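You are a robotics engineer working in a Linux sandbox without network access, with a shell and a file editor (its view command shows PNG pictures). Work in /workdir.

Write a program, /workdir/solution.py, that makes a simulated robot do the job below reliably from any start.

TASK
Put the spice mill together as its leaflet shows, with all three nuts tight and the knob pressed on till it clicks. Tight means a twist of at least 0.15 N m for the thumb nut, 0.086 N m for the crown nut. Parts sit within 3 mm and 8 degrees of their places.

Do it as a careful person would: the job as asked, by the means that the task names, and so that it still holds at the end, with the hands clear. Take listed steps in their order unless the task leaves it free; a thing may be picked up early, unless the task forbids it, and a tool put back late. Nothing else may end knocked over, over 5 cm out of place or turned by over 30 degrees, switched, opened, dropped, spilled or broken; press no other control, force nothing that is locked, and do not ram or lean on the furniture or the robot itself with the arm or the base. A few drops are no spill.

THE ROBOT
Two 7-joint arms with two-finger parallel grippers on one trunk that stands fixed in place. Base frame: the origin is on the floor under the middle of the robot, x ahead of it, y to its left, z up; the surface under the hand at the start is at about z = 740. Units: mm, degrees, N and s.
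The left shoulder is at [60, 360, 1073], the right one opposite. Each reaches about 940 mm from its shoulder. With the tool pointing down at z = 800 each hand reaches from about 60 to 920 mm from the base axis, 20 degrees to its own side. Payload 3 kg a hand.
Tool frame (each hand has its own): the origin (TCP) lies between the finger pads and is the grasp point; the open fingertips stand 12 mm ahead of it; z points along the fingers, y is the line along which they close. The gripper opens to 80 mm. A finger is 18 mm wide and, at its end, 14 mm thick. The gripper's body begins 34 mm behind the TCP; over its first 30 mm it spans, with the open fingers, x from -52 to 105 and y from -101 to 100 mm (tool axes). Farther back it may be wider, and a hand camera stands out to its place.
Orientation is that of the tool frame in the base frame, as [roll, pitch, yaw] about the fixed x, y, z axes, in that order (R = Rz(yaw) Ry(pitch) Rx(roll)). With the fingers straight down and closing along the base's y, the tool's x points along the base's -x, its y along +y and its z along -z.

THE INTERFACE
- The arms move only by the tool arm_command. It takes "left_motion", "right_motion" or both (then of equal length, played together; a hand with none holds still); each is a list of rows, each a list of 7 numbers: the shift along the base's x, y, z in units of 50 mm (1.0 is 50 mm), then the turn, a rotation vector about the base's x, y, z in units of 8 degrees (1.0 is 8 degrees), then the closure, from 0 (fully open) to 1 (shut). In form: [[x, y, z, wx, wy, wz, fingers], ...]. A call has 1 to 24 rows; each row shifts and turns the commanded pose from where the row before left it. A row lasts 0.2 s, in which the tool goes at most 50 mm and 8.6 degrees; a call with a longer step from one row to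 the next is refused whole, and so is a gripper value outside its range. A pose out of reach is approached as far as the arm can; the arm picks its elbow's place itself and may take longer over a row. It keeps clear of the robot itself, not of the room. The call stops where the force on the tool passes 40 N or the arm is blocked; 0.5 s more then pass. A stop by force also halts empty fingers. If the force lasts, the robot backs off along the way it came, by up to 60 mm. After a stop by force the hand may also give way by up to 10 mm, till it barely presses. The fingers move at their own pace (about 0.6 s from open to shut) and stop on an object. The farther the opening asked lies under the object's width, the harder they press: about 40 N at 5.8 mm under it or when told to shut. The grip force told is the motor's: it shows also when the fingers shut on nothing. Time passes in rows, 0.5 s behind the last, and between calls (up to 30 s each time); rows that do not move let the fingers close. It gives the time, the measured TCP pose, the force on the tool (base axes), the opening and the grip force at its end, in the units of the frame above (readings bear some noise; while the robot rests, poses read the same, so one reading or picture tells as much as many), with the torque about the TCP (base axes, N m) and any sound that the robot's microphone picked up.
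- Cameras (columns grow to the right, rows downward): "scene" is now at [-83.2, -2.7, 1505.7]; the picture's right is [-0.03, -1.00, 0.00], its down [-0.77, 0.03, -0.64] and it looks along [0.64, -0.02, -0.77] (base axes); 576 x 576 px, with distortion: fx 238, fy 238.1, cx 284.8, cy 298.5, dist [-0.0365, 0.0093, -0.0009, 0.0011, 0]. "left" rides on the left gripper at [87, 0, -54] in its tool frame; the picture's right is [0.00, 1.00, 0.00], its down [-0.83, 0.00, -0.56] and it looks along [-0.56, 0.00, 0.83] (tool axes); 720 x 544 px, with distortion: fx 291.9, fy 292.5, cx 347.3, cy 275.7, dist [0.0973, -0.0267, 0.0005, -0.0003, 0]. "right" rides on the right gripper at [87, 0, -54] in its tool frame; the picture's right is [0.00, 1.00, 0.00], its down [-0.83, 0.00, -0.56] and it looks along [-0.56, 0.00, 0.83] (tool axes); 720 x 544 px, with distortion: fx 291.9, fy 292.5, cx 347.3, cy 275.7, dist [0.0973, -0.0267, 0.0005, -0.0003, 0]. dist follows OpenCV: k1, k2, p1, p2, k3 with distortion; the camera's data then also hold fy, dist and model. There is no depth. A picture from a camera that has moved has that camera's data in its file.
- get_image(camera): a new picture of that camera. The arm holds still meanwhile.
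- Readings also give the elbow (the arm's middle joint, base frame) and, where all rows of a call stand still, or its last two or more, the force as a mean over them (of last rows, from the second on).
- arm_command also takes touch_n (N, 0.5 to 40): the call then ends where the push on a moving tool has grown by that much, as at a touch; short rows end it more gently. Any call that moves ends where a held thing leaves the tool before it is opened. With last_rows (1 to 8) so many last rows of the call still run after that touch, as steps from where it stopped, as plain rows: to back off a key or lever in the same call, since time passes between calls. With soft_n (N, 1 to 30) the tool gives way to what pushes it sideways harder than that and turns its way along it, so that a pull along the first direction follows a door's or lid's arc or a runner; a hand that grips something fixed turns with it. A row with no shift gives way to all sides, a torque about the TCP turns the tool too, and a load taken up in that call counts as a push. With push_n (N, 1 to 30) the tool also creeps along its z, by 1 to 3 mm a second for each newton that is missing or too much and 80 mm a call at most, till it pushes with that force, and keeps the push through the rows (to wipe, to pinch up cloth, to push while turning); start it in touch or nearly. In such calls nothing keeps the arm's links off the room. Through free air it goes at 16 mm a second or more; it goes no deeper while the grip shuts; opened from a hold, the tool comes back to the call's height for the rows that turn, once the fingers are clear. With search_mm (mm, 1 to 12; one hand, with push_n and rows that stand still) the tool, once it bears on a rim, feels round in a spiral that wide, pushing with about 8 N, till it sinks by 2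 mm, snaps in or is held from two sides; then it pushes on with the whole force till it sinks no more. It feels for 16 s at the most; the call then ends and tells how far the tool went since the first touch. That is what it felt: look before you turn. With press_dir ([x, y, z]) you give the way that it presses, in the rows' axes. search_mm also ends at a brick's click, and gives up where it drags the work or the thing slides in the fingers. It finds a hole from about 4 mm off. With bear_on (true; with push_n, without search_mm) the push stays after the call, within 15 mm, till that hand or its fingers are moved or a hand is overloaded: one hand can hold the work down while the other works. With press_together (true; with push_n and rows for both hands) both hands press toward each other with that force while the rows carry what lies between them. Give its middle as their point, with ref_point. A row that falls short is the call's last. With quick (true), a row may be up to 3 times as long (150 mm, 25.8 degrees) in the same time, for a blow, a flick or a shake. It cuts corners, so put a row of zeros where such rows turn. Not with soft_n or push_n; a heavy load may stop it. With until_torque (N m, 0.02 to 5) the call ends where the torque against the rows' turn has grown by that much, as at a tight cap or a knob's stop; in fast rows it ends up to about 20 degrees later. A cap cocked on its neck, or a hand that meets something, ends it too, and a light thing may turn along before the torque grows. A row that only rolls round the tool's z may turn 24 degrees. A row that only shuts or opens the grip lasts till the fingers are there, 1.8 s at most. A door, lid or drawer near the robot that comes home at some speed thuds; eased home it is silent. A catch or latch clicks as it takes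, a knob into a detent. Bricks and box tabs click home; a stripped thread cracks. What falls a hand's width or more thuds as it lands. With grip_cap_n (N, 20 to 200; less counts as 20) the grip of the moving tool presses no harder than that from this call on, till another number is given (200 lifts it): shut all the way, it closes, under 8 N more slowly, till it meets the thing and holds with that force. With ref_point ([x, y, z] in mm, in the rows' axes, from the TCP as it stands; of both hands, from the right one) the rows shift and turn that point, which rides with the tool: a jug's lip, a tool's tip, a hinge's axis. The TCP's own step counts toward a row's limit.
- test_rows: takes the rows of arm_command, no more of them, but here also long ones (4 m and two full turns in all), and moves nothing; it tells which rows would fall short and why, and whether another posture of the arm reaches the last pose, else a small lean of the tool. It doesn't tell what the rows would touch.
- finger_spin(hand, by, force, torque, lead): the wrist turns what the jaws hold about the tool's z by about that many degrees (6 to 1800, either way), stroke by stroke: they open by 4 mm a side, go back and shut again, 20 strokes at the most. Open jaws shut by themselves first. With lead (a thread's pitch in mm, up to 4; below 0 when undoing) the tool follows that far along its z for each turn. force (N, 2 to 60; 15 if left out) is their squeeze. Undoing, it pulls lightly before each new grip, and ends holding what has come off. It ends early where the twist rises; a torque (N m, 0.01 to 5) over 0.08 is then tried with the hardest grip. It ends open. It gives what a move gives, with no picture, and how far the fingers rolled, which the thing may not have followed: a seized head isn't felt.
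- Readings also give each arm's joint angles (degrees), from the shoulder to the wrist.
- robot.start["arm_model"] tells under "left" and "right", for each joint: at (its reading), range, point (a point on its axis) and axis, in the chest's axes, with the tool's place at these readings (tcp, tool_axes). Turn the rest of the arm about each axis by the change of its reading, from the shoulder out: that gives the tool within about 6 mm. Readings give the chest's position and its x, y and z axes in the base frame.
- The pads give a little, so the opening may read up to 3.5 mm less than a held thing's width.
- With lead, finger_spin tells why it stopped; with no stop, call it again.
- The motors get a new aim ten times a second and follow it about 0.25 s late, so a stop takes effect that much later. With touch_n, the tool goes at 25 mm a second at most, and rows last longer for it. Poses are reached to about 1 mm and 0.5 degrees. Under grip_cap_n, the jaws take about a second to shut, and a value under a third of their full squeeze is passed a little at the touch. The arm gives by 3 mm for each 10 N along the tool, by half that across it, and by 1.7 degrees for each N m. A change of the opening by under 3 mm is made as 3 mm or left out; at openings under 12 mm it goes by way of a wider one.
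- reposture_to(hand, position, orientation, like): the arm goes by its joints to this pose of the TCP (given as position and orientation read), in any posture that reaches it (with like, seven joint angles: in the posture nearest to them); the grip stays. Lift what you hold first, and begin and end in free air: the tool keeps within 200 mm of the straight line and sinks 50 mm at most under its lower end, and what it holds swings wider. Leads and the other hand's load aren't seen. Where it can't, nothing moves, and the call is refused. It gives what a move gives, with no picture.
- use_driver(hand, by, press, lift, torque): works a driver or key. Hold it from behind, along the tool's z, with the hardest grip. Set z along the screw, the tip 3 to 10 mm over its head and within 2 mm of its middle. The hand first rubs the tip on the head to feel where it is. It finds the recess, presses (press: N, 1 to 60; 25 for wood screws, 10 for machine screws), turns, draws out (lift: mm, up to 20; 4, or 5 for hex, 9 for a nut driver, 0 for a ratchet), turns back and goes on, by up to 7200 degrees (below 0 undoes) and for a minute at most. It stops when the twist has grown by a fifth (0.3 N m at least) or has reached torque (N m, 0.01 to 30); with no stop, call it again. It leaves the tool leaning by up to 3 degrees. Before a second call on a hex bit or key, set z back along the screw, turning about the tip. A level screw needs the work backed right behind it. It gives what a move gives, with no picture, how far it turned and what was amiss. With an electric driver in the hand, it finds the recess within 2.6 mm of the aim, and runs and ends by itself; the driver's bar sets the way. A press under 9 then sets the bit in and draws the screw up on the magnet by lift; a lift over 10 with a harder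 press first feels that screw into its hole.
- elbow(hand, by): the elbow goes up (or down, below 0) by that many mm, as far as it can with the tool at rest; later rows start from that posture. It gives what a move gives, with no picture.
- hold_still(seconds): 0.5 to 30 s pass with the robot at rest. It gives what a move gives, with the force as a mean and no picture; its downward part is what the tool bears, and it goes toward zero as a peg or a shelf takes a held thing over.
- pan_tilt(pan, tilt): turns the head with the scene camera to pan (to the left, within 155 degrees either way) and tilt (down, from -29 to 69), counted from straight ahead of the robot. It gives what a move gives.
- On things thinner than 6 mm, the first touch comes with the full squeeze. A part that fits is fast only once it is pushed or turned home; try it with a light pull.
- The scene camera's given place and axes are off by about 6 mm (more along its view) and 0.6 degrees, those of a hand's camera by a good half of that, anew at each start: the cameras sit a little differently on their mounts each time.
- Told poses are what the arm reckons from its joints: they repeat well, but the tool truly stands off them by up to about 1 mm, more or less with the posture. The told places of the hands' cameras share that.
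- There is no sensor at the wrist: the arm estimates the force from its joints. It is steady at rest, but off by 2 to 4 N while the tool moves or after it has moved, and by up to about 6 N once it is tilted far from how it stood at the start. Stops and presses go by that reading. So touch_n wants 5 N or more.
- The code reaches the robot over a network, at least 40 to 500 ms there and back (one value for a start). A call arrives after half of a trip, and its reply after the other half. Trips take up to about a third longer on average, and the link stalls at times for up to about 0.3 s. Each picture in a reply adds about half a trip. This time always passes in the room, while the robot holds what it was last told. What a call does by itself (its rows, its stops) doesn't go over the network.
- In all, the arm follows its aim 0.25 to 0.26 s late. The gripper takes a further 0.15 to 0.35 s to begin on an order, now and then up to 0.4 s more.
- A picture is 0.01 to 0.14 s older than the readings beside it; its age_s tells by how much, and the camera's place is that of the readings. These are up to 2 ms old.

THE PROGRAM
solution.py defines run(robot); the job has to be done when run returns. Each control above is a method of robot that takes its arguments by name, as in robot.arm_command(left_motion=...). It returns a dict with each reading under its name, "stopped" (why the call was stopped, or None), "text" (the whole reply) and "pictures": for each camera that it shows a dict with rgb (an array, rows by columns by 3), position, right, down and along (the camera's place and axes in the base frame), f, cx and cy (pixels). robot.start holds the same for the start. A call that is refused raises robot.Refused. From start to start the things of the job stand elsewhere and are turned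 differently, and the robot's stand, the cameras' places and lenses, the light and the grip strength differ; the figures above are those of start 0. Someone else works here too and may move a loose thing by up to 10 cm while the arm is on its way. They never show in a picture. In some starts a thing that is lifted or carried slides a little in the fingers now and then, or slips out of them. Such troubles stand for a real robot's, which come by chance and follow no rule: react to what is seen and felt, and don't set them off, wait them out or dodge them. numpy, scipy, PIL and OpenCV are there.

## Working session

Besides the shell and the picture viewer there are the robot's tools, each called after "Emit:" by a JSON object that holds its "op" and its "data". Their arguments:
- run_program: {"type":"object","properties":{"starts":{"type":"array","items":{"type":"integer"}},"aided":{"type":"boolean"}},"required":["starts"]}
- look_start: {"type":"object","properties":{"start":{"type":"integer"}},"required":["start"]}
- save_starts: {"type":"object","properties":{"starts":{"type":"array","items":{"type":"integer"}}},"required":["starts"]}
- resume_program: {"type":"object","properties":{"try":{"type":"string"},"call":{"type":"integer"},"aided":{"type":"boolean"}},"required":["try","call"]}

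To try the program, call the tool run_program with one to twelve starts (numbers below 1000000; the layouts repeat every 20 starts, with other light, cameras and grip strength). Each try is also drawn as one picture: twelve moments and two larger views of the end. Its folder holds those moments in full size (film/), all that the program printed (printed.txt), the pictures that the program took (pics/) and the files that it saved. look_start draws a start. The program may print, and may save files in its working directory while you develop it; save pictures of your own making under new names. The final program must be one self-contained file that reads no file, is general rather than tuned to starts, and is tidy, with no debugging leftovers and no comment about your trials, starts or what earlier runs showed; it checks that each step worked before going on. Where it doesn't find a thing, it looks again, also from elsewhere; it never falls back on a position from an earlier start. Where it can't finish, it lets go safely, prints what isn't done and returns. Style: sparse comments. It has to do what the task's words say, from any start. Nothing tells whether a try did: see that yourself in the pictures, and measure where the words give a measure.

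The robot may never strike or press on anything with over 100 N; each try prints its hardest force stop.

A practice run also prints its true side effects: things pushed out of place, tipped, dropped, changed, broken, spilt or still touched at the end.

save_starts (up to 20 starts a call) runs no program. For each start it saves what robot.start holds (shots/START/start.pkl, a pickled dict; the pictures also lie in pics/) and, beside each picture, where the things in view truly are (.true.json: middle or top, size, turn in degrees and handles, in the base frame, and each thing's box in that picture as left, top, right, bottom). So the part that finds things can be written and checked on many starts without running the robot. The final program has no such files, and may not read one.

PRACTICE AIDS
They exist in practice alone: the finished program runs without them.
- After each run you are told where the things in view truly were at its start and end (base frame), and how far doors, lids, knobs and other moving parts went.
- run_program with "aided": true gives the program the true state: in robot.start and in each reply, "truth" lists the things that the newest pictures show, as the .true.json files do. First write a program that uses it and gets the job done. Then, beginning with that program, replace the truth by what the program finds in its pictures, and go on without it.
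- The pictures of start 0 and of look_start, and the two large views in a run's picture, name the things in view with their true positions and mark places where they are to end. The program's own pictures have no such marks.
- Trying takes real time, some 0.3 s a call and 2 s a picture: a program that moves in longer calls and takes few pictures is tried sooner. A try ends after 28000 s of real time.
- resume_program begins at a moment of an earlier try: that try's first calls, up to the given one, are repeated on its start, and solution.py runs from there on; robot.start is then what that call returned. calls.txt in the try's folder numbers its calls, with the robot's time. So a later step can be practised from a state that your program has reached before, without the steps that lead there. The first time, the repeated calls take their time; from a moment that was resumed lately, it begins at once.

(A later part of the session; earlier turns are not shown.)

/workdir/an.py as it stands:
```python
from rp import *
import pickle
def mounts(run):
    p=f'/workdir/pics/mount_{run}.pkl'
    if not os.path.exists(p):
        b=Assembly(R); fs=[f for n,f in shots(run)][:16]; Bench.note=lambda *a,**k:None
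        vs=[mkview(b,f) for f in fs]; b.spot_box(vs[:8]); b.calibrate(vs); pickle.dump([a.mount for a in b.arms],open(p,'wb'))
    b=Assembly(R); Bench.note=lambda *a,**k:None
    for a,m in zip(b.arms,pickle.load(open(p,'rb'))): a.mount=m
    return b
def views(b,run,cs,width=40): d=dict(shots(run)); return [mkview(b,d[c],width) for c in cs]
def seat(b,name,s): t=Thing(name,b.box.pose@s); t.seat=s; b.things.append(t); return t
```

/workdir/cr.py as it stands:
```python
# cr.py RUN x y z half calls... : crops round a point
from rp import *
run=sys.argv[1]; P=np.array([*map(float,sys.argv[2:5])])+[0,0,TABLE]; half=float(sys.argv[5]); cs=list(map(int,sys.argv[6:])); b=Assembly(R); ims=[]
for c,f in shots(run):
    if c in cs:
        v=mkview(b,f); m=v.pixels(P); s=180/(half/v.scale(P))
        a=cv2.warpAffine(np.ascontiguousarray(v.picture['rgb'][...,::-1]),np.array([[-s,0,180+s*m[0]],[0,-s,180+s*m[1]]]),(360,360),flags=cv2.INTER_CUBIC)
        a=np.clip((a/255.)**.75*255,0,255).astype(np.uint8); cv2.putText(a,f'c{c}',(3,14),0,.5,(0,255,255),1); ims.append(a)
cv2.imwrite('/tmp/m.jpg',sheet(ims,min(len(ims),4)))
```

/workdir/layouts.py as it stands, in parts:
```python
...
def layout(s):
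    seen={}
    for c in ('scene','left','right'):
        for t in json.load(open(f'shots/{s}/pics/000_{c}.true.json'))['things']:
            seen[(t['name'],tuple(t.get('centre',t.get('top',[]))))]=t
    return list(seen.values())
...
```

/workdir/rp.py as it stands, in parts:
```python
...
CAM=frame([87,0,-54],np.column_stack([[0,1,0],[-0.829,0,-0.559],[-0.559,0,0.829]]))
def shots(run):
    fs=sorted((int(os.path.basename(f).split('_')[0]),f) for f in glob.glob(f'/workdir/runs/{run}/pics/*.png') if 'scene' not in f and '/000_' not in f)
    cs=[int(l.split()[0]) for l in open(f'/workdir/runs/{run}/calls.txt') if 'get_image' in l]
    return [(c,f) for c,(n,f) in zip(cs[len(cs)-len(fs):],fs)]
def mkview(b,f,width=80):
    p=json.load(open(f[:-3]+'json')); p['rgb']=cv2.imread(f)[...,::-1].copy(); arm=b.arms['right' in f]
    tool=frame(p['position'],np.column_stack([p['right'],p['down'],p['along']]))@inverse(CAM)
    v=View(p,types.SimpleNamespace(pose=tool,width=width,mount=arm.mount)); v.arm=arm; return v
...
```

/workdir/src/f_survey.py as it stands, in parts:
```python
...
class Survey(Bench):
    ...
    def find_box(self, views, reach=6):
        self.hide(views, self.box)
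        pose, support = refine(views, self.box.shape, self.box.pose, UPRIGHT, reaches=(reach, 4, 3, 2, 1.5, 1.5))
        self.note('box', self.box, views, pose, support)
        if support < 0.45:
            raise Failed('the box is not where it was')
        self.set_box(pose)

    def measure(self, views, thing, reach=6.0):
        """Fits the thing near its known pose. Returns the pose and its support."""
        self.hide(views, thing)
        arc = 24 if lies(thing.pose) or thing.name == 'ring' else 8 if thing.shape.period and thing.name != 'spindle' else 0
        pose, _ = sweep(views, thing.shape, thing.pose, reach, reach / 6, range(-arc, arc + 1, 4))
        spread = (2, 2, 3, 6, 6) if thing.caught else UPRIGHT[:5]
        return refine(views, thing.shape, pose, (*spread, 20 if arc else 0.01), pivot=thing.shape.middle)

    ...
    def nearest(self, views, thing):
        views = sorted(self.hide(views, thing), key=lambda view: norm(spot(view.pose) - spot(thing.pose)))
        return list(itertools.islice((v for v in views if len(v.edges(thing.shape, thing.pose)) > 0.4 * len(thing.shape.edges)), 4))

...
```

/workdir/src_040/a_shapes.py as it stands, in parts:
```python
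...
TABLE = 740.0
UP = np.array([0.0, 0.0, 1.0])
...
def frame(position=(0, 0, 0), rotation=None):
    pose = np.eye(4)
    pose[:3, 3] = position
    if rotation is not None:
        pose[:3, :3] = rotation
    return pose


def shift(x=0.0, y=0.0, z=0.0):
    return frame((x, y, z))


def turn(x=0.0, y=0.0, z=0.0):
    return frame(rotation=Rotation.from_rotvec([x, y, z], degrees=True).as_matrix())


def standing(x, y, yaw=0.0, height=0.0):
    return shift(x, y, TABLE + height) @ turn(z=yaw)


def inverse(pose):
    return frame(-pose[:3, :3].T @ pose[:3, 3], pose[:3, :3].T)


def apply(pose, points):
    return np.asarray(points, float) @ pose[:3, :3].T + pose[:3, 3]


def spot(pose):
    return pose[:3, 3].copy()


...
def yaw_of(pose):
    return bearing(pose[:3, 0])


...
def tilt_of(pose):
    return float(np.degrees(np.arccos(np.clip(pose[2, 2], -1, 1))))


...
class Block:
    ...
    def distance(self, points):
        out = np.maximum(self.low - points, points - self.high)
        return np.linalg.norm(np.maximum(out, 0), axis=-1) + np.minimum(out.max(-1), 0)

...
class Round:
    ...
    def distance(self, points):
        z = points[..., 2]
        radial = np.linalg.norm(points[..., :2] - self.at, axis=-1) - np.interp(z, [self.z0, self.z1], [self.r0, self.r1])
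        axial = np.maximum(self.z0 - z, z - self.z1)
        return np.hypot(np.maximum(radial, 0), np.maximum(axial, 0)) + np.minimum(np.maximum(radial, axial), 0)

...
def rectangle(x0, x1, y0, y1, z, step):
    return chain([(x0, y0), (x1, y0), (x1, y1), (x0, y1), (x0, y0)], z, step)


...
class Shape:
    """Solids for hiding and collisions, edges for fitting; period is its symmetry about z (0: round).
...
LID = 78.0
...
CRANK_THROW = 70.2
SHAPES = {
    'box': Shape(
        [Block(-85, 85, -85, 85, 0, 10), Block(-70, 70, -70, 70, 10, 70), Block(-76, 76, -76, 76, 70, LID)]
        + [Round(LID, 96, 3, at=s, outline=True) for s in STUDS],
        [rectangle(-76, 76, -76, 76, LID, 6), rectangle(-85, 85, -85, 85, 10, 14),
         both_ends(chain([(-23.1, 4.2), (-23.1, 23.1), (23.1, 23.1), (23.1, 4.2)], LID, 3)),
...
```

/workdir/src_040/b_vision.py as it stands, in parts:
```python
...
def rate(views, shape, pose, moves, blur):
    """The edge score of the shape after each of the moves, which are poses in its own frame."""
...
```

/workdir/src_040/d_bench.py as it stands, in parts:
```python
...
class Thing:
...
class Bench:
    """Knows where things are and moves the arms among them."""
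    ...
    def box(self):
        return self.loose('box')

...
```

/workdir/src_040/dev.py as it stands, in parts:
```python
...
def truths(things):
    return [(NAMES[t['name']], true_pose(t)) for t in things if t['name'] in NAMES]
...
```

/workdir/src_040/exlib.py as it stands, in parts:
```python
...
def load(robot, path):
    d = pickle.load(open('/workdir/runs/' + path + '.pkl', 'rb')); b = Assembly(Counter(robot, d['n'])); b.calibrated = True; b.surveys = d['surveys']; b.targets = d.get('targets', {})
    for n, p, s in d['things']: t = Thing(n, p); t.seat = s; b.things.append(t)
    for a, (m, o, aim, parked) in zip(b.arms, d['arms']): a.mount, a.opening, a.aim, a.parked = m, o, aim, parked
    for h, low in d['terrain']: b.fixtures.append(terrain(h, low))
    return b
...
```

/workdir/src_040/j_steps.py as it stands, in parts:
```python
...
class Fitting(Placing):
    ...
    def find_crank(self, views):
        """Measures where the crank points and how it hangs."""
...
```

```bash
cd /workdir; cat src/e_chart.py; sed -n 1,94p src/b_vision.py
```

```text
# ---------------------------------------------------------------- maps of the table

# colours as against the table's, in logarithms: red over blue, green over both, brightness
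TINTS = {
    'box': (-0.21, -0.045, -0.2), 'drawer': (0.3, 0.19, -0.25), 'block': (0, 0.06, 0.22), 'knob': (0.02, 0.06, 0.22),
    'cone': (-0.55, -0.01, -0.1), 'ring': (-0.53, -0.01, 0.25), 'crown nut': (-0.52, -0.01, 0.25), 'spindle': (-0.45, 0, 0.1),
    'spacer': (0.31, 0.19, -0.14), 'thumb nut': (0.42, 0.27, -0.03), 'collar': (0.34, -0.06, -0.2),
    'washer': (-0.48, 0.02, 0.6), 'hopper': (-0.63, 0.11, -0.45), 'crank': (-0.67, 0.12, -0.23),
}
GLARE = 5.5
MARKS = {'drawer': Shape([Block(-6, 6, -26, -16, 15, 28)])}


def likeness(tint, name):
    return np.exp(-0.5 * np.square((tint - np.float32(TINTS[name])) / np.float32([0.17, 0.05, 0.3])).sum(-1))


def top_face(shape, pose):
    """Points just under the surface that shows from above."""
    skin = apply(pose, shape.skin)
    step = max(1.5, norm(shape.high - shape.low) / 70)
    lines = [np.arange(b, a, -step) for a, b in zip(skin.min(0), skin.max(0))]
    columns = np.stack(np.meshgrid(*lines, indexing='ij'), -1).reshape(-1, len(lines[2]), 3)
    inside = shape.distance(apply(inverse(pose), columns)) < -1.2
    points = columns[np.arange(len(columns)), inside.argmax(1)][inside.any(1)]
    return points[np.random.default_rng(0).permutation(len(points))[:40]]


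class Chart:
    """Maps of a part of the table from above, merged from several views."""

    STEP = 2.0
    TURNS = 12
    BORDER = 64

    def __init__(self, views, low=(260, -600), high=(1060, 600), free=1):
        self.views, self.low, self.free = views, np.array(low, float), free
        lines = [np.arange(a, b, self.STEP) for a, b in zip(low, high)]
        self.grid = np.stack(np.meshgrid(*lines, [TABLE], indexing='ij'), -1)[:, :, 0].astype(np.float32)
        self.masks = [view.mask() for view in views]
        self.levels = {}

    def layers(self, height):
        """Each view's image of the level plane at this height, and how well it shows each cell."""
        coarse = cv2.resize(self.grid, None, fx=0.25, fy=0.25, interpolation=cv2.INTER_AREA) + height * UP
        size = self.grid.shape[1::-1]
        for view, mask in zip(self.views, self.masks):
            pixels = cv2.resize(view.pixels(coarse).astype(np.float32), size)
            rays = spot(view.pose) - coarse
            steep = cv2.resize((rays[..., 2] / np.linalg.norm(rays, axis=2)).astype(np.float32) ** 4, size)
            yield (view, cv2.remap(view.image, pixels, None, cv2.INTER_LINEAR) / GAIN,
                   steep * cv2.remap(mask, pixels, None, cv2.INTER_NEAREST))

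    def level(self, height):
        """The tint of each cell and, for each direction of the normal, how clearly an edge runs through it."""
        if height not in self.levels:
            if len(self.levels) > 8:
                del self.levels[max(self.levels)]
            edges, tints = np.zeros((self.TURNS, *self.grid.shape[:2]), np.float32), np.zeros_like(self.grid)
            weights, shares = np.full((2, *self.grid.shape[:2]), 1e-6, np.float32)
            for view, image, weight in self.layers(height):
                x, y, w, h = cv2.boundingRect((weight > 0).astype(np.uint8))
                if min(w, h) < 3:
                    continue
                part = np.s_[y:y + h, x:x + w]
                yy, xy, xx = cv2.split(edge_tensor(image[part], 0.6))
                for k in range(self.TURNS // 2):
                    c, s = (float(v) for v in heading(180 * k / self.TURNS)[:2])
                    square = np.clip(xx * c * c + 2 * xy * c * s + yy * s * s, 0, xx + yy)
                    a, b = np.sqrt(square), np.sqrt(xx + yy - square)
                    clear = weight[part] * (a - b) / (np.maximum(a, b) + 2 * view.floor)
                    edges[k][part] += np.maximum(clear, 0)
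                    edges[k + self.TURNS // 2][part] += np.maximum(-clear, 0)
                share = weight[part] * np.where(image[part][..., 1] > GLARE, np.float32(0.1), 1)
                tints[part] += share[..., None] * view.tint(image[part])
                shares[part] += share
                weights += weight
            edges *= self.free * 255 / (weights + 0.05)
            border = [(self.BORDER, self.BORDER)] * 2
            self.levels[height] = (np.pad((tints / shares[..., None]).astype(np.float16), border + [(0, 0)]),
                                   np.pad(edges.astype(np.uint8), [(0, 0)] + border))
        return self.levels[height]

    def search(self, name, rest, count=4):
        """The best matches, as (score, pose), of a thing in this resting pose, turned about the vertical."""
        shape = SHAPES[name]
        eye = apply(inverse(rest), 2000 * UP)
        edges = shape.contour(rest, 2000 * UP)
        rays = (eye - edges[:, :3]) / 2000
        shown = shape.distance(edges[:, None, :3] + MARCH[:, None] * rays[:, None]).min(1) > -0.45
        edges = edges[shown & (abs(edges[:, 3:] @ rest[2, :3]) < 0.8)]
        points, tangents, face = apply(rest, edges[:, :3]), edges[:, 3:] @ rest[:3, :3].T, top_face(MARKS.get(name, shape), rest)
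        normals = np.degrees(np.arctan2(tangents[:, 1], tangents[:, 0])) + 90
        edge_maps = [self.level(3 * round(z / 3))[1] for z in points[:, 2]]
        likes = {z: likeness(self.level(z)[0], name) for z in set(6 * np.round(face[:, 2] / 6))}
        size = np.linalg.norm(points[:, :2], axis=1).max()
        rows, columns = self.grid.shape[:2]

        def mean(maps, samples, yaw):
            total = np.zeros((rows, columns), np.float32)
            for values, (i, j) in zip(maps, np.round(apply(turn(z=yaw), samples)[:, :2] / self.STEP).astype(int) + self.BORDER):
                cv2.accumulate(values[i:i + rows, j:j + columns], total)
            return total / len(samples)

        best, yaws = np.zeros((2, rows, columns), np.float32)
        period = shape.period if abs(rest[2, 2]) > 0.95 else 360
        for yaw in np.arange(0, max(period, 1), np.clip(260 / size, 2.5, 12)):
            turns = np.round((normals + yaw) * self.TURNS / 180).astype(int) % self.TURNS
            score = mean([m[k] for m, k in zip(edge_maps, turns)], points, yaw) / 255
            score *= np.sqrt(0.03 + mean([likes[6 * round(z / 6)] for z in face[:, 2]], face, yaw))
            yaws[score > best] = yaw
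            best = np.maximum(best, score)
        matches = []
        for _ in range(count):
            i, j = np.unravel_index(best.argmax(), best.shape)
            matches.append((float(best[i, j]), standing(*self.grid[i, j, :2], yaws[i, j]) @ rest))
            cv2.circle(best, (int(j), int(i)), int(max(size / 2, 14) / self.STEP), 0, -1)
        return matches


class Terrain:
    """Whatever else stands on the table, as a field of distances: a leaflet leans back, all else is taken as low."""

    STEP = 4.0

    def __init__(self, chart, things):
        odd, pale = np.full((2, *chart.grid.shape[:2]), np.nan, np.float32)
        for view, image, weight in chart.layers(0):
            tint = np.where(weight[..., None] > 0.03, view.tint(image), np.nan)
            odd = np.fmin(odd, np.linalg.norm(np.minimum(tint, [9, 9, 0.3]) / [0.25, 0.05, 0.35], axis=2))
            paper = ((tint[..., 0] < -0.3) & (tint[..., 2] > -0.15)).astype(np.uint8)
            pale = np.fmin(pale, np.where(weight > 0.03, cv2.morphologyEx(paper, cv2.MORPH_CLOSE, np.ones((3, 45))), np.nan))
        clutter = cv2.morphologyEx((odd > 1.6).astype(np.uint8), cv2.MORPH_OPEN, np.ones((3, 3)))
        edges = chart.level(6)[1].max(0)[chart.BORDER:-chart.BORDER, chart.BORDER:-chart.BORDER]
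        edges = cv2.morphologyEx((edges > 110).astype(np.uint8), cv2.MORPH_OPEN, np.ones((2, 2)))
        for thing, layer in itertools.product(things, (clutter, edges)):
            hull = cv2.convexHull(((apply(thing.pose, thing.shape.skin)[:, 1::-1] - chart.low[::-1]) / chart.STEP).astype(np.int32))
            cv2.fillConvexPoly(layer, hull, 0)
            cv2.polylines(layer, [hull], True, 0, int(min(18 + thing.shape.height / 2, 40)))
        heights = 30.0 * cv2.dilate(clutter, np.ones((3, 3)))
        sheet = cv2.morphologyEx((pale > 0).astype(np.uint8), cv2.MORPH_OPEN, np.ones((3, 40)))
        rows = np.flatnonzero((sheet * (abs(chart.grid[..., 1]) < 330)).sum(1) * chart.STEP > 130)
        if len(rows):
            columns = np.flatnonzero(sheet[rows[0]:rows[0] + 20].any(0))
            heights[rows[0] - 2:, max(columns[0] - 5, 0):columns[-1] + 6] = np.minimum(
                8 + 2 * chart.STEP * np.arange(len(heights) - rows[0] + 2), 275)[:, None]
        self.heights = heights[::2, ::2]
        self.free = 1 - cv2.dilate(edges | (heights > 0), np.ones((13, 13)))
        self.field = self.distances()
        self.low = np.array([*chart.low, 0.0])
        self.high = self.low + self.STEP * (np.array(self.field.shape) - 1)
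        self.skin, self.radius, self.height, self.middle = np.zeros((0, 3)), np.inf, 0.0, self.low

    def distances(self):
        flat = [self.STEP * np.minimum(cv2.distanceTransform((self.heights <= z).astype(np.uint8), cv2.DIST_L2, 5), 60)
                for z in np.arange(0, 320, self.STEP)]
        return np.dstack([np.min([np.hypot(flat[k - j], self.STEP * j) for j in range(min(k, 8) + 1)], axis=0).astype(np.uint8)
                          for k in range(len(flat))])

    def distance(self, points):
        cells = np.round((np.clip(points, self.low, self.high) - self.low) / self.STEP).astype(int)
        return self.field[tuple(np.moveaxis(cells, -1, 0))] - 2.0


# ---------------------------------------------------------------- fitting shapes to pictures

MARCH = np.concatenate([[1.0, 1.8, 2.8, 4.0], np.arange(6.0, 130.0, 3.0)])
GAIN = np.float32(10000)


def edge_tensor(image, blur):
    gx, gy = (cv2.Sobel(image, cv2.CV_32F, *order, scale=0.125) for order in ((1, 0), (0, 1)))
    return cv2.GaussianBlur(np.dstack([cv2.transform(t, np.ones((1, 3))) for t in (gx * gx, gx * gy, gy * gy)]), (0, 0), blur)


class View:
    """One picture of a hand's camera; hiders are (shape, pose) that stand in the way."""

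    def __init__(self, picture, arm):
        self.picture, self.arm, self.tool = picture, arm, arm.pose
        self.hand = [(hand_shape(round(arm.width)), self.tool)]
        self.hiders = []
        self.told = frame(picture['position'], np.column_stack([picture['right'], picture['down'], picture['along']]))
        self.pose = self.told @ arm.mount
        self.size = np.array(picture['rgb'].shape[1::-1])
        image = cv2.GaussianBlur(np.log(picture['rgb'].astype(np.float32) + 25), (0, 0), 0.7)
        self.image = (image * GAIN).astype(np.uint16)
        self.floor = 0.025 + 2 * float(np.median(np.linalg.norm(np.diff(image[::4], axis=1), axis=2)))

    def pixels(self, points):
        p = (points - self.pose[:3, 3]) @ self.pose[:3, :3]
        depth = np.maximum(p[..., 2], 1.0)
        x, y = np.clip(p[..., 0] / depth, -1.7, 1.7), np.clip(p[..., 1] / depth, -1.4, 1.4)
        k1, k2, p1, p2, k3 = self.picture['dist']
        r2 = x * x + y * y
        r = np.minimum(r2, 2.6)
        radial = 1 + r * (k1 + r * (k2 + r * k3))
        u = self.picture['f'] * (x * radial + 2 * p1 * x * y + p2 * (r2 + 2 * x * x)) + self.picture['cx']
        v = self.picture['fy'] * (y * radial + p1 * (r2 + 2 * y * y) + 2 * p2 * x * y) + self.picture['cy']
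        return np.stack([u, v], -1)

    def within(self, pixels):
        return ((pixels > 4) & (pixels < self.size - 5)).all(-1)

    def sample(self, pixels, image=None):
        image = self.image if image is None else image
        flat = pixels.reshape(-1, 2).astype(np.float32)
        if not len(flat):
            return np.zeros((*pixels.shape[:-1], image.shape[2]), np.float32)
        padded = np.resize(flat, (-(-len(flat) // 512) * 512, 2)).reshape(-1, 512, 2)
        values = cv2.remap(image, padded, None, cv2.INTER_LINEAR, borderMode=cv2.BORDER_REPLICATE)
        values = values.reshape(-1, image.shape[2])[:len(flat)].reshape(*pixels.shape[:-1], image.shape[2])
        return values / GAIN if image is self.image else values

    def scale(self, point):
        """Millimetres per pixel at a point."""
        return max(float((point - spot(self.pose)) @ self.pose[:3, 2]), 30.0) / self.picture['f']

    def wood(self):
        """The table's colour in this picture."""
        points = np.stack(np.meshgrid(np.arange(350, 800, 8), np.arange(-380, 300, 8), [TABLE]), -1).reshape(-1, 3)
        pixels = self.pixels(points)
        pixels = pixels[self.within(pixels)]
        colours = self.sample(pixels[self.mask()[tuple(pixels.astype(int).T[::-1])] > 0])
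        return np.median(colours if len(colours) else self.image.reshape(-1, 3) / GAIN, axis=0)

    def tint(self, colours):
        return (colours - self.wood) @ np.float32([[1, -0.5, 1 / 3], [0, 1, 1 / 3], [-1, -0.5, 1 / 3]])

    def mask(self):
        """1 at the pixels that neither the hand nor a hider covers."""
        mask = np.pad(np.ones(self.size[::-1] - 24, np.uint8), 12)
        for shape, pose in self.hand + self.hiders:
            for solid in shape.solids:
                points = apply(pose, solid.skin(12))
                points = points[(points - spot(self.pose)) @ self.pose[:3, 2] > 15]
                if len(points) > 2:
                    hull = cv2.convexHull(self.pixels(points).astype(np.int32))
                    cv2.fillConvexPoly(mask, hull, 0)
                    cv2.polylines(mask, [hull], True, 0, int(np.clip(8 / self.scale(points.mean(0)), 4, 30)))
        return mask

    def sees(self, points, own=None):
        eye = spot(self.pose)
        rays = eye - points
        length = np.linalg.norm(rays, axis=1, keepdims=True)
        rays = rays / length
        seen = self.within(self.pixels(points))
        if own is not None:
            shape, pose = own
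            seen &= shape.distance(apply(inverse(pose), points[:, None] + MARCH[:, None] * rays[:, None])).min(1) > -0.45
        shares = np.linspace(0, 1, 40)[:, None]
        for shape, pose in self.hand + self.hiders:
            local, local_eye = apply(inverse(pose), points), apply(inverse(pose), eye)
            way = (local_eye - local) / length
```

```bash
cd /workdir; cat > fl.py <<'E'
# fl.py RUN... : which end of the crank is which
from an import *
import layouts
os.chdir('/tmp'); exec(open('/workdir/src/exlib.py').read()); os.chdir('/workdir')
FLIP=shift(72)@turn(z=180)
MARK=Shape([Block(-10,82,-9,9,0,8),Round(8,20,3,at=(CRANK_THROW,0),outline=True)],[rectangle(-3.5,3.5,-3.5,3.5,8,1.4)],period=360)
def tool_of(f):
    p=json.load(open(f[:-3]+'json')); return frame(p['position'],np.column_stack([p['right'],p['down'],p['along']]))@inverse(CAM)
for run in sys.argv[1:]:
    b=mounts(run); L=int(run.split('start')[1])%20
    true=[p for n,p in truths(layouts.layout(L)) if n=='crank'][0]
    S=shots(run); T=[tool_of(f) for c,f in S]
    sets=[('sv',[mkview(b,f) for c,f in S[:16]])]
    k=[i for i in range(16,len(S)) if T[i][2,3]-TABLE<22 and SHAPES['crank'].distance(apply(inverse(true),spot(T[i])-9*UP)[None])[0]<5]
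    if k: sets.append(('pick',[mkview(b,f,38) for c,f in S[k[0]-2:k[0]]]))
    out=[]
    for tag,vs in sets:
        r=[]
        for pose in (true,true@FLIP):
            t=Thing('crank',pose); b.things=[t]
            v=b.nearest(vs,t) if tag=='sv' else vs
            p,s=b.measure(v,t,4)
            r.append((s,rate(v,t.shape,p,[np.eye(4)],.6)[0],rate(v,MARK,p,[np.eye(4)],.6)[0]))
        out.append(tag+' '+' '.join('%.2f/%.2f'%x for x in zip(*r)))
    print(run,*out,flush=True)
E
export OMP_NUM_THREADS=1; (python3 fl.py $(cd runs; ls -d 040_start*) > /tmp/f1.txt 2>&1 &); python3 fl.py $(cd runs; ls -d 038_start*) > /tmp/f2.txt 2>&1; sleep 20; cat /tmp/f1.txt /tmp/f2.txt | cut -c1-200
```

```text
040_start54 sv 0.85/0.71 0.53/0.45 0.43/0.17 pick 0.92/0.76 0.55/0.44 0.54/0.18
040_start55 sv 0.91/0.82 0.48/0.43 0.38/0.22 pick 0.84/0.79 0.51/0.39 0.50/0.11
040_start56 sv 0.88/0.83 0.48/0.42 0.44/0.22 pick 0.93/0.77 0.54/0.42 0.51/0.11
040_start57 sv 0.91/0.77 0.48/0.42 0.32/0.15 pick 0.91/0.78 0.49/0.38 0.45/0.12
040_start58 sv 0.90/0.82 0.49/0.44 0.36/0.21 pick 0.82/0.70 0.57/0.44 0.58/0.17
040_start59 sv 0.80/0.67 0.45/0.41 0.34/0.23 pick 0.83/0.77 0.45/0.35 0.48/0.15
040_start60 sv 0.80/0.66 0.43/0.37 0.34/0.23 pick 0.80/0.64 0.40/0.30 0.39/0.08
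040_start61 sv 0.88/0.78 0.47/0.39 0.41/0.15 pick 0.90/0.80 0.44/0.33 0.47/0.11
040_start62 sv 0.81/0.69 0.49/0.43 0.42/0.22 pick 0.88/0.75 0.55/0.45 0.46/0.14
040_start63 sv 0.81/0.60 0.49/0.41 0.40/0.15 pick 0.98/0.75 0.51/0.40 0.52/0.16
038_start44 sv 0.75/0.60 0.48/0.41 0.37/0.16 pick 0.93/0.74 0.56/0.45 0.53/0.17
038_start45 sv 0.93/0.79 0.53/0.43 0.43/0.17 pick 0.98/0.77 0.52/0.43 0.50/0.19
038_start46 sv 0.79/0.69 0.46/0.38 0.37/0.12 pick 0.75/0.62 0.48/0.37 0.53/0.16
038_start47 sv 0.84/0.73 0.45/0.36 0.42/0.24 pick 0.90/0.76 0.48/0.39 0.47/0.13
038_start48 sv 0.85/0.69 0.46/0.40 0.34/0.15 pick 0.82/0.70 0.48/0.39 0.48/0.16
038_start49 sv 0.88/0.78 0.46/0.41 0.40/0.20 pick 0.93/0.77 0.53/0.43 0.50/0.16
038_start50 sv 0.59/0.63 0.44/0.37 0.42/0.15 pick 0.92/0.71 0.48/0.38 0.50/0.17
038_start51 sv 0.94/0.77 0.49/0.43 0.37/0.15 pick 0.88/0.70 0.54/0.43 0.50/0.17
038_start52 sv 0.90/0.82 0.54/0.46 0.42/0.18 pick 0.94/0.75 0.57/0.46 0.52/0.17
038_start53 sv 0.90/0.74 0.49/0.42 0.41/0.17
```

```bash
cd /workdir; cat src/exlib.py src/dev.py src/o1.py; ls runs | tail -45 | tr '\n' ' '; grep -h -i -E "force on|40 N|passed" runs/03[3-7]*/log.txt | cut -c1-260 | head
```

```text
IMS = []; LOG = open('log.txt', 'w', buffering=1); TRUTH = {}
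def log(*a): print(*a, file=LOG)
def show(view, shape, pose, text=''):
    IMS.append(overlay(view, shape, pose, size=220, text=f'{len(IMS)} {text}')); n = (len(IMS) - 1) // 40
    cv2.imwrite(f'sheet{n}.jpg', sheet(IMS[40 * n:], 8))
def note(self, tag, thing, views, pose, support, was=None):
    was = thing.pose if was is None else was; err = ''
    ts = [t for t in self.robot.truth if NAMES.get(t['name']) == thing.name]
    if ts:
        c = apply(pose, thing.shape.middle); t = min(ts, key=lambda t: norm(c - t['centre'])); err = f'ERR {(c - t["centre"]).round(1)} true yaw {t["yaw"]} tilt {t["tilt"]}'
    log(f'#{len(IMS)} c{self.robot.n} {tag} {thing.name} {fmt(pose)} d={spot(pose) - spot(was)} r={rotation_between(was, pose)} s={support:.2f} {err}')
    if tag != 'spotted' or support < .5: show(views[-1], thing.shape, pose, f'{tag} {thing.name} {support:.2f}')
def trace(self, arm, tag):
    log(f'  c{self.robot.n} {tag} | t={arm.reading["time_s"]} {arm.side} p={(spot(arm.pose)-[0,0,TABLE]).round(1)} F={arm.force} w={arm.width}', (arm.stopped or '')[:70], [l[:150] for l in extra(arm.reading) if not l.startswith('stops so')] or '')
def note_step(self, index, name):
    log(f'=== done {index} {name} call {self.robot.n} t={self.arms[0].reading["time_s"]}'); save(self, f'step{index}')
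def note_trouble(self):
    import traceback; log('!!! TROUBLE', ' < '.join(f'{f.name}:{f.lineno}' for f in traceback.extract_tb(sys.exc_info()[2])[::-1]), sys.exc_info()[1])
    for a in self.arms: trace(self, a, 'state')
    if hasattr(self, 'patience'):
        self.patience -= 1
        if self.patience < 0: raise SystemExit('out of patience')
import sys
Bench.note, Bench.trace, Bench.note_step, Bench.note_trouble = note, trace, note_step, note_trouble
class Counter:
    def __init__(self, robot, n=0): self.robot, self.n, self.start, self.Refused, self.truth = robot, n, robot.start, robot.Refused, []
    def __getattr__(self, k):
        f = getattr(self.robot, k)
        def g(**a):
            self.n += 1; r = f(**a)
            if k == 'get_image': self.truth = r.get('truth') or []
            elif 'heard' in r['text'] or (r['stopped'] and 'as was asked' not in r['stopped']): log(f'  c{self.n} EVENT', (r['stopped'] or '')[:160], [l[:100] for l in extra(r)])
            return r
        return g
def save(b, name):
    d = dict(n=b.robot.n, things=[(t.name, t.pose, t.seat) for t in b.things], surveys=b.surveys, terrain=[(f.shape.heights, f.shape.low) for f in b.fixtures], targets=b.targets,
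             arms=[(a.mount, a.opening, a.aim, a.parked) for a in b.arms])
    pickle.dump(d, open(name + '.pkl', 'wb'))
def load(robot, path):
    d = pickle.load(open('/workdir/runs/' + path + '.pkl', 'rb')); b = Assembly(Counter(robot, d['n'])); b.calibrated = True; b.surveys = d['surveys']; b.targets = d.get('targets', {})
    for n, p, s in d['things']: t = Thing(n, p); t.seat = s; b.things.append(t)
    for a, (m, o, aim, parked) in zip(b.arms, d['arms']): a.mount, a.opening, a.aim, a.parked = m, o, aim, parked
    for h, low in d['terrain']: b.fixtures.append(terrain(h, low))
    return b
def terrain(h, low):
    t = Terrain.__new__(Terrain); t.heights, t.low = h, low
    t.field = t.distances(); t.high = low + 4 * (np.array(t.field.shape) - 1)
    t.skin, t.radius, t.height, t.middle = np.zeros((0, 3)), np.inf, 0.0, low
    return Thing('clutter', standing(0, 0), t)
def run(robot):
    b = Assembly(Counter(robot)); b.patience = PATIENCE
    if LAST is not None: steps = list(b.steps())[:LAST]; b.steps = lambda: steps
    b.work()
PATIENCE, LAST = 4, None


# ---------------- dev tail
import pickle, time, os
np.set_printoptions(precision=2, suppress=True, linewidth=200)
Arm.force = property(lambda self: np.array(self.reading[self.side + '_contact_force'], float))
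NAMES = {'spice mill box': 'box', 'mill drawer': 'drawer', 'mill spindle': 'spindle', 'cone burr': 'cone', 'ring burr': 'ring', 'brass spacer': 'spacer', 'mill hopper': 'hopper', 'nylon washer': 'washer', 'copper collar': 'collar', 'mill crank': 'crank', 'thumb nut': 'thumb nut', 'crown nut': 'crown nut', 'crank knob': 'knob', 'spindle block': 'block'}
def true_pose(t):
    n = NAMES[t['name']]; x, y, z = t['centre']; a = t['yaw']
    if n == 'drawer': return standing(x, y, a) @ shift(0, -35.5, 0)
    if n == 'crank': return standing(x, y, a) @ shift(-36, 0, 0)
    if n == 'hopper': return standing(x, y, a - 45)
    if n == 'spindle': return standing(x, y, a, 6)
    if n == 'knob' and t['tilt'] > 45: return standing(x, y, a, 13) @ turn(y=-90) @ shift(z=-17)
    return standing(x, y, a)
def truths(things):
    return [(NAMES[t['name']], true_pose(t)) for t in things if t['name'] in NAMES]
def overlay(view, shape, pose, size=300, text=''):
    e = view.edges(shape, pose); allp = view.pixels(apply(pose, shape.skin))
    uv = view.pixels(apply(pose, e[:, :3])) if len(e) else np.zeros((0, 2))
    mid = (allp.min(0) + allp.max(0)) / 2; half = min(max((allp.max(0) - allp.min(0)).max() / 2 + 14, 30), 330); s = size / 2 / half
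    M = np.array([[-s, 0, size / 2 + s * mid[0]], [0, -s, size / 2 + s * mid[1]]])
    a = cv2.warpAffine(np.ascontiguousarray(view.picture['rgb'][..., ::-1]), M, (size, size), flags=cv2.INTER_CUBIC)
    a = np.clip((a / 255.) ** .8 * 255, 0, 255).astype(np.uint8)
    for u in uv @ M[:, :2].T + M[:, 2]: cv2.circle(a, (int(round(u[0])), int(round(u[1]))), 1, (255, 255, 0), -1)
    cv2.putText(a, text, (3, 14), 0, .45, (0, 255, 255), 1)
    return a
def sheet(ims, cols=5):
    ims = list(ims)
    while len(ims) % cols: ims.append(ims[0] * 0)
    return np.vstack([np.hstack(ims[i:i + cols]) for i in range(0, len(ims), cols)])
def fmt(p): return f'[{p[0,3]:.2f} {p[1,3]:.2f} {p[2,3]-TABLE:.2f} yaw {yaw_of(p):.2f} tilt {tilt_of(p):.2f}]'
def state(arm, tag=''):
    print(f'  {tag} t={arm.reading["time_s"]} {arm.side} p={spot(arm.pose)-[0,0,TABLE]} err={spot(arm.pose)-spot(arm.aim)} rot={rotation_between(arm.aim,arm.pose)} F={arm.force} T={arm.torque} w={arm.width} gf={arm.reading[arm.side+"_grip_force"]} stop={arm.stopped}', extra(arm.reading))
def extra(r):
    return [l for l in r['text'].split('\n') if not l.startswith(('left_', 'right_', 'time_s', 'chest', 'head pan')) and 'joints allow' not in l and l != r['stopped']]
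PATIENCE, LAST = 9, None
032_start5 033_start2 034_start2 035_start3 036_start11 036_start12 036_start13 036_start14 036_start15 036_start16 036_start17 036_start18 036_start19 036_start3 037_start0 037_start1 037_start10 037_start2 037_start4 037_start5 037_start6 037_start7 037_start8 037_start9 038_start44 038_start45 038_start46 038_start47 038_start48 038_start49 038_start50 038_start51 038_start52 038_start53 039_start47 040_start54 040_start55 040_start56 040_start57 040_start58 040_start59 040_start60 040_start61 040_start62 040_start63   c110 EVENT stopped in row 1 (left hand): the force on the tool passed its limit at 40 N (the readings are from after the stop); the commanded pose is now the measured one ['stops so far: 1, the hardest at 40 N']
  c201 sink 1.1 | t=394.8 left p=[675.6 -13.7 125. ] F=[1.4 1.8 3. ] w=8.6 stopped in row 1 (left hand): the force on the tool changed by as much 
  c248 EVENT stopped in row 3 (left hand): the held thing left the tool; the commanded pose is now the measured one ['stops so far: 1, the hardest at 40 N']
  c401 sink 0.2 | t=716.2 right p=[619. -73. 107.] F=[-0.7  0.8  0.8] w=23.5 stopped in row 1 (right hand): the force on the tool changed by as muc 
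  c500 sink 7.0 | t=920.1 left p=[732.   45.7 113.4] F=[ 1.9  0.4 -0.3] w=23.8 stopped in row 1 (left hand): the force on the tool changed by as much 
  c501 sink 0.2 | t=921.5 left p=[731.7  45.1 106.6] F=[0.8 2.2 2.6] w=23.5 stopped in row 1 (left hand): the force on the tool changed by as much 
  c640 sink -0.1 | t=1179.7 left p=[675.9 -12.7 138.5] F=[ 2.2 -0.2  1.1] w=36.2 stopped in row 1 (left hand): the force on the tool changed by as much 
  c666 sink 18.3 | t=1217.9 left p=[672.8 -32.  165.4] F=[1.4 0.3 0.8] w=17.3 stopped in row 1 (left hand): the force on the tool changed by as much 
  c667 sink 17.3 | t=1219.2 left p=[672.7 -31.4 164.5] F=[ 1.2 -0.1 -0.8] w=17.3 stopped in row 1 (left hand): the force on the tool changed by as much 
  c668 EVENT stopped in row 3 (left hand): it sank and bears again, or is held from two sides; the commanded pose is now the measured one ['the left tool went since the first touch: [-2.0, 1.0, 0.0]', 'stops so far: 1, the hardest at 40 N']
```

```bash
cd /workdir; export OMP_NUM_THREADS=1; cat > a54.py <<'E'
from an import *
run='040_start54'; b=mounts(run)
Bench.note=lambda s,tag,t,v,p,sup,*a: print('  ',tag,round(sup,2),spot(inverse(b.box.pose)@p).round(1),round(yaw_of(inverse(b.box.pose)@p),1),round(tilt_of(p),1))
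for cs in ((819,821),(825,828)):
    b.things=[Thing('box',standing(618,-103,-88))]
    seat(b,'spindle',shift(z=48)); seat(b,'hopper',shift(z=LID)@turn(z=-45)); seat(b,'collar',shift(z=125)); seat(b,'crank',shift(z=133)); seat(b,'crown nut',shift(z=145.7))
    vs=views(b,run,cs,35); b.find_box(vs,10)
    try: b.find_crank(vs)
    except Failed as e: print(e)
E
python3 a54.py; python3 cr.py 040_start54 618 -120 140 80 819 821 825 828
```

```text
   box 0.63 [ 0.1 -0.4 -0.2] -0.3 0.0
   crank 0.94 [  0.4   1.1 135.4] -1.8 9.4
   box 0.52 [ 0.3  0.2 -0. ] -0.2 0.0
   crank 0.39 [  0.1   0.7 134. ] -2.2 6.4
the crank does not show on the spindle
```

View /tmp/m.jpg

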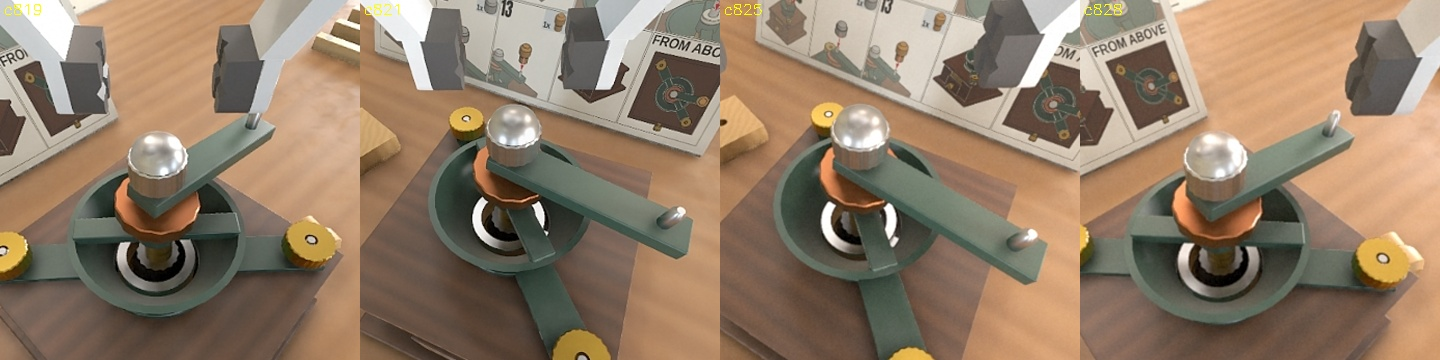

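```bash
cd /workdir; for f in $(grep -l "passed its limit" runs/0[23]*/log.txt); do echo $f; grep -B3 -A3 "passed its limit" $f | cut -c1-190 | head -16; done 2>/dev/null | tail -50
```

```text
  c50 state | t=98.7 left p=[430.5 440.5 279.7] F=[-0.2  1.  -1. ] w=80.0  
  c50 state | t=98.7 right p=[610.2  46.4 125.5] F=[-0.6  2.1 -0.4] w=66.0  
--
#5 c89 box box [675.97 25.49 1.34 yaw -92.23 tilt 0.00] d=[-0.48  0.07  1.44] r=[0.  0.  0.2] s=0.86 ERR [-0.   0.5  1.3] true yaw -92.0 tilt 0
  c94 EVENT stopped in row 6 (right hand): the held thing left the tool; the commanded pose is now the measured one ['stops so far: 1, the hardest at 40 N']
  c94 moved box 4 | t=174.9 right p=[596.8  57.6  93.3] F=[-1.1  0.1 -2.2] w=0.0 stopped in row 6 (right hand): the held thing left the tool; the comma 
  c95 EVENT stopped in row 1 (right hand): the force on the tool passed its limit at 40 N (the readings are from after the stop); the commanded pose is now the measured one ['stops so far: 2
!!! TROUBLE move_box:1589 < place_box:1468 < insert_drawer:1760 < work:1967 the box did not come along
  c99 state | t=180.6 left p=[429.2 438.9 280. ] F=[ 0.1  2.4 -1. ] w=80.0  
  c99 state | t=180.6 right p=[596.6  58.1 124.7] F=[ 0.6 -0.4 -2.7] w=65.8  
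runs/036_start13/log.txt
#10 c93 held spacer [581.68 -199.70 45.09 yaw 0.00 tilt 0.07] d=[ 1.61  1.21 -1.81] r=[-0.01  0.03  0.  ] s=0.90 ERR [2.7 1.3 0.1] true yaw -109.0 tilt 0
#11 c103 box box [747.67 106.32 0.36 yaw -96.46 tilt 0.01] d=[ 0.06 -0.37 -0.41] r=[-0.    0.   -0.16] s=0.84 ERR [-0.3 -0.7  0.4] true yaw -96.0 tilt 0
  c108 moved box 13 | t=237.7 left p=[677.1 -13.4  91.6] F=[  0.7   0.2 -11.6] w=18.7  
  c110 EVENT stopped in row 1 (left hand): the force on the tool passed its limit at 40 N (the readings are from after the stop); the commanded pose is now the measured one ['stops so far: 1
#12 c118 box box [675.44 -13.52 0.35 yaw -88.65 tilt 0.00] d=[-1.66 -0.12 -0.01] r=[ 0.   -0.    0.25] s=0.95 ERR [ 0.4 -0.5  0.4] true yaw -89.0 tilt 0
#13 c122 found drawer [375.94 144.40 0.14 yaw -8.38 tilt 0.00] d=[ 0.95 -0.46  0.14] r=[ 0.   -0.   -0.27] s=0.78 ERR [ 0.1  0.5 -0.1] true yaw -8.0 tilt 0
#14 c132 held drawer [377.07 144.54 0.64 yaw -8.24 tilt 0.11] d=[0.72 0.21 0.5 ] r=[ 0.11 -0.    0.14] s=0.80 ERR [0.2 0.6 0.5] true yaw -8.0 tilt 0
runs/036_start14/log.txt
#74 c578 box box [618.16 -103.37 -0.23 yaw -87.46 tilt 0.01] d=[ 1.51  0.76 -0.3 ] r=[-0.    0.   -0.26] s=0.69 ERR [ 0.2  0.6 -0.2] true yaw -87.0 tilt 0
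#75 c578 square square [617.83 -104.72 48.28 yaw 73.66 tilt 0.01] d=[-0.32 -1.35  0.51] r=[ 0.    0.   -3.88] s=0.80 
#76 c583 found crank [443.15 -193.59 -2.17 yaw 161.26 tilt 0.00] d=[ 0.41  0.16 -1.02] r=[-0.    0.   -0.33] s=0.81 ERR [ 0.1 -0.  -2.2] true yaw -18.0 tilt 0
  c585 EVENT stopped in row 1 (right hand): the force on the tool passed its limit at 40 N (the readings are from after the stop); the commanded pose is now the measured one ['stops so far: 
#77 c594 held crank [444.44 -193.41 -1.34 yaw 161.26 tilt 1.45] d=[1.27 0.13 0.83] r=[-0.42 -1.39  0.  ] s=0.63 ERR [ 1.1  0.2 -2.3] true yaw -18.0 tilt 0
#78 c598 box box [616.69 -104.10 -0.20 yaw -87.19 tilt 0.01] d=[-1.48 -0.73  0.02] r=[-0.   -0.    0.27] s=0.80 ERR [-1.3 -0.1 -0.2] true yaw -87.0 tilt 0
#79 c598 held crank [551.75 -85.61 186.02 yaw -106.76 tilt 1.63] d=[-0.65 -1.85  2.26] r=[ 1.14 -0.35 -0.12] s=0.68 ERR [-0.8 -2.3  0. ] true yaw 74.0 tilt 0
runs/036_start16/log.txt
  c63 moved box 2 | t=168.0 right p=[637.7 -72.8  90.8] F=[  0.    2.4 -12.4] w=18.9  
#10 c71 box box [638.19 -73.72 -0.27 yaw -79.09 tilt 0.00] d=[ 0.49 -0.92  0.41] r=[-0.   -0.   -0.29] s=0.85 ERR [-0.8  0.3 -0.3] true yaw -79.0 tilt 0
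#11 c75 box box [638.68 -73.44 -0.72 yaw -79.02 tilt 0.00] d=[ 0.5   0.27 -0.45] r=[-0.   -0.    0.08] s=0.95 ERR [-0.3  0.6 -0.7] true yaw -79.0 tilt 0
  c77 EVENT stopped in row 1 (right hand): the force on the tool passed its limit at 40 N (the readings are from after the stop); the commanded pose is now the measured one ['stops so far: 1
  c81 moved box 2 | t=215.2 right p=[628.7 -74.   91. ] F=[  0.4   1.6 -10.9] w=18.9  
#12 c89 box box [628.74 -74.33 -0.42 yaw -79.83 tilt 0.00] d=[ 0.04 -0.33  0.3 ] r=[-0.   -0.   -0.63] s=0.87 ERR [-0.3 -0.3 -0.4] true yaw -80.0 tilt 0
#13 c93 found drawer [497.85 -85.97 -0.11 yaw 89.65 tilt 0.00] d=[1.32 0.22 0.2 ] r=[ 0.    0.   -0.33] s=0.76 ERR [-0.7  0.2 -0.4] true yaw 90.0 tilt 0
runs/036_start17/log.txt
#22 c41 found thumb nut [576.28 -106.60 2.25 yaw 0.00 tilt 0.00] d=[-0.07 -0.01  1.13] r=[ 0. -0.  0.] s=0.93 ERR [0.6 0.4 2.3] true yaw -80.0 tilt 0
#23 c48 held thumb nut [575.74 -106.67 2.35 yaw -0.01 tilt 1.49] d=[-0.49 -0.15  0.1 ] r=[-0.74  1.3   0.  ] s=0.76 ERR [0.3 0.4 2.3] true yaw -80.0 tilt 0
#24 c51 held thumb nut [478.82 98.12 45.74 yaw 59.90 tilt 0.79] d=[-0.08 -1.81  0.49] r=[ 0.59  0.   -0.  ] s=0.63 ERR [ 0.  -0.7  2.7] true yaw -20.0 tilt 0
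  c53 EVENT stopped in row 1 (right hand): the force on the tool passed its limit at 40 N (the readings are from after the stop); the commanded pose is now the measured one ['stops so far: 1
#25 c62 box box [719.15 -75.99 1.40 yaw -72.95 tilt 0.00] d=[-0.38  0.37  0.27] r=[-0.   -0.    0.06] s=0.79 ERR [0.1 0.  1.4] true yaw -73.0 tilt 0
  c67 moved box 7 | t=154.6 right p=[658.8 -46.5  91.5] F=[ -0.8   0.8 -11.9] w=18.9  
#26 c75 box box [658.60 -47.08 1.05 yaw -81.19 tilt 0.00] d=[-0.2  -0.58 -0.36] r=[-0.    0.   -0.59] s=0.82 ERR [ 0.6 -0.1  1. ] true yaw -81.0 tilt 0
runs/036_start18/log.txt
#13 c103 held collar [564.82 -47.38 -1.34 yaw -0.01 tilt 0.11] d=[-0.08  0.74 -0.55] r=[ 0.11 -0.01 -0.01] s=0.81 ERR [-0.2  0.6 -1.3] true yaw 7.0 tilt 0
#14 c106 held collar [379.95 -101.77 46.62 yaw 0.10 tilt 0.41] d=[-0.71 -2.08  1.32] r=[-0.54  0.17 -0.  ] s=0.78 ERR [-1.1 -2.7  0.6] true yaw 7.0 tilt 0
#15 c116 box box [661.40 109.00 -0.50 yaw -96.96 tilt 0.00] d=[-0.02  0.82  0.45] r=[ 0.    0.   -0.02] s=0.88 ERR [-0.6  1.  -0.5] true yaw -97.0 tilt 0
  c119 EVENT stopped in row 1 (left hand): the force on the tool passed its limit at 40 N (the readings are from after the stop); the commanded pose is now the measured one ['stops so far: 1
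  c121 moved box 9 | t=297.4 left p=[672.1  27.5  89.6] F=[  1.5   0.9 -12. ] w=18.9  
#16 c130 box box [672.28 26.82 -0.41 yaw -89.15 tilt 0.00] d=[ 0.18 -0.68  0.09] r=[-0.    0.    0.05] s=0.93 ERR [-0.7 -0.2 -0.4] true yaw -89.0 tilt 0
#17 c134 found drawer [447.99 36.29 0.35 yaw -84.09 tilt 0.00] d=[0.23 0.43 1.23] r=[0.   0.   0.04] s=0.87 ERR [0.3 0.9 0.1] true yaw -84.0 tilt 0
```

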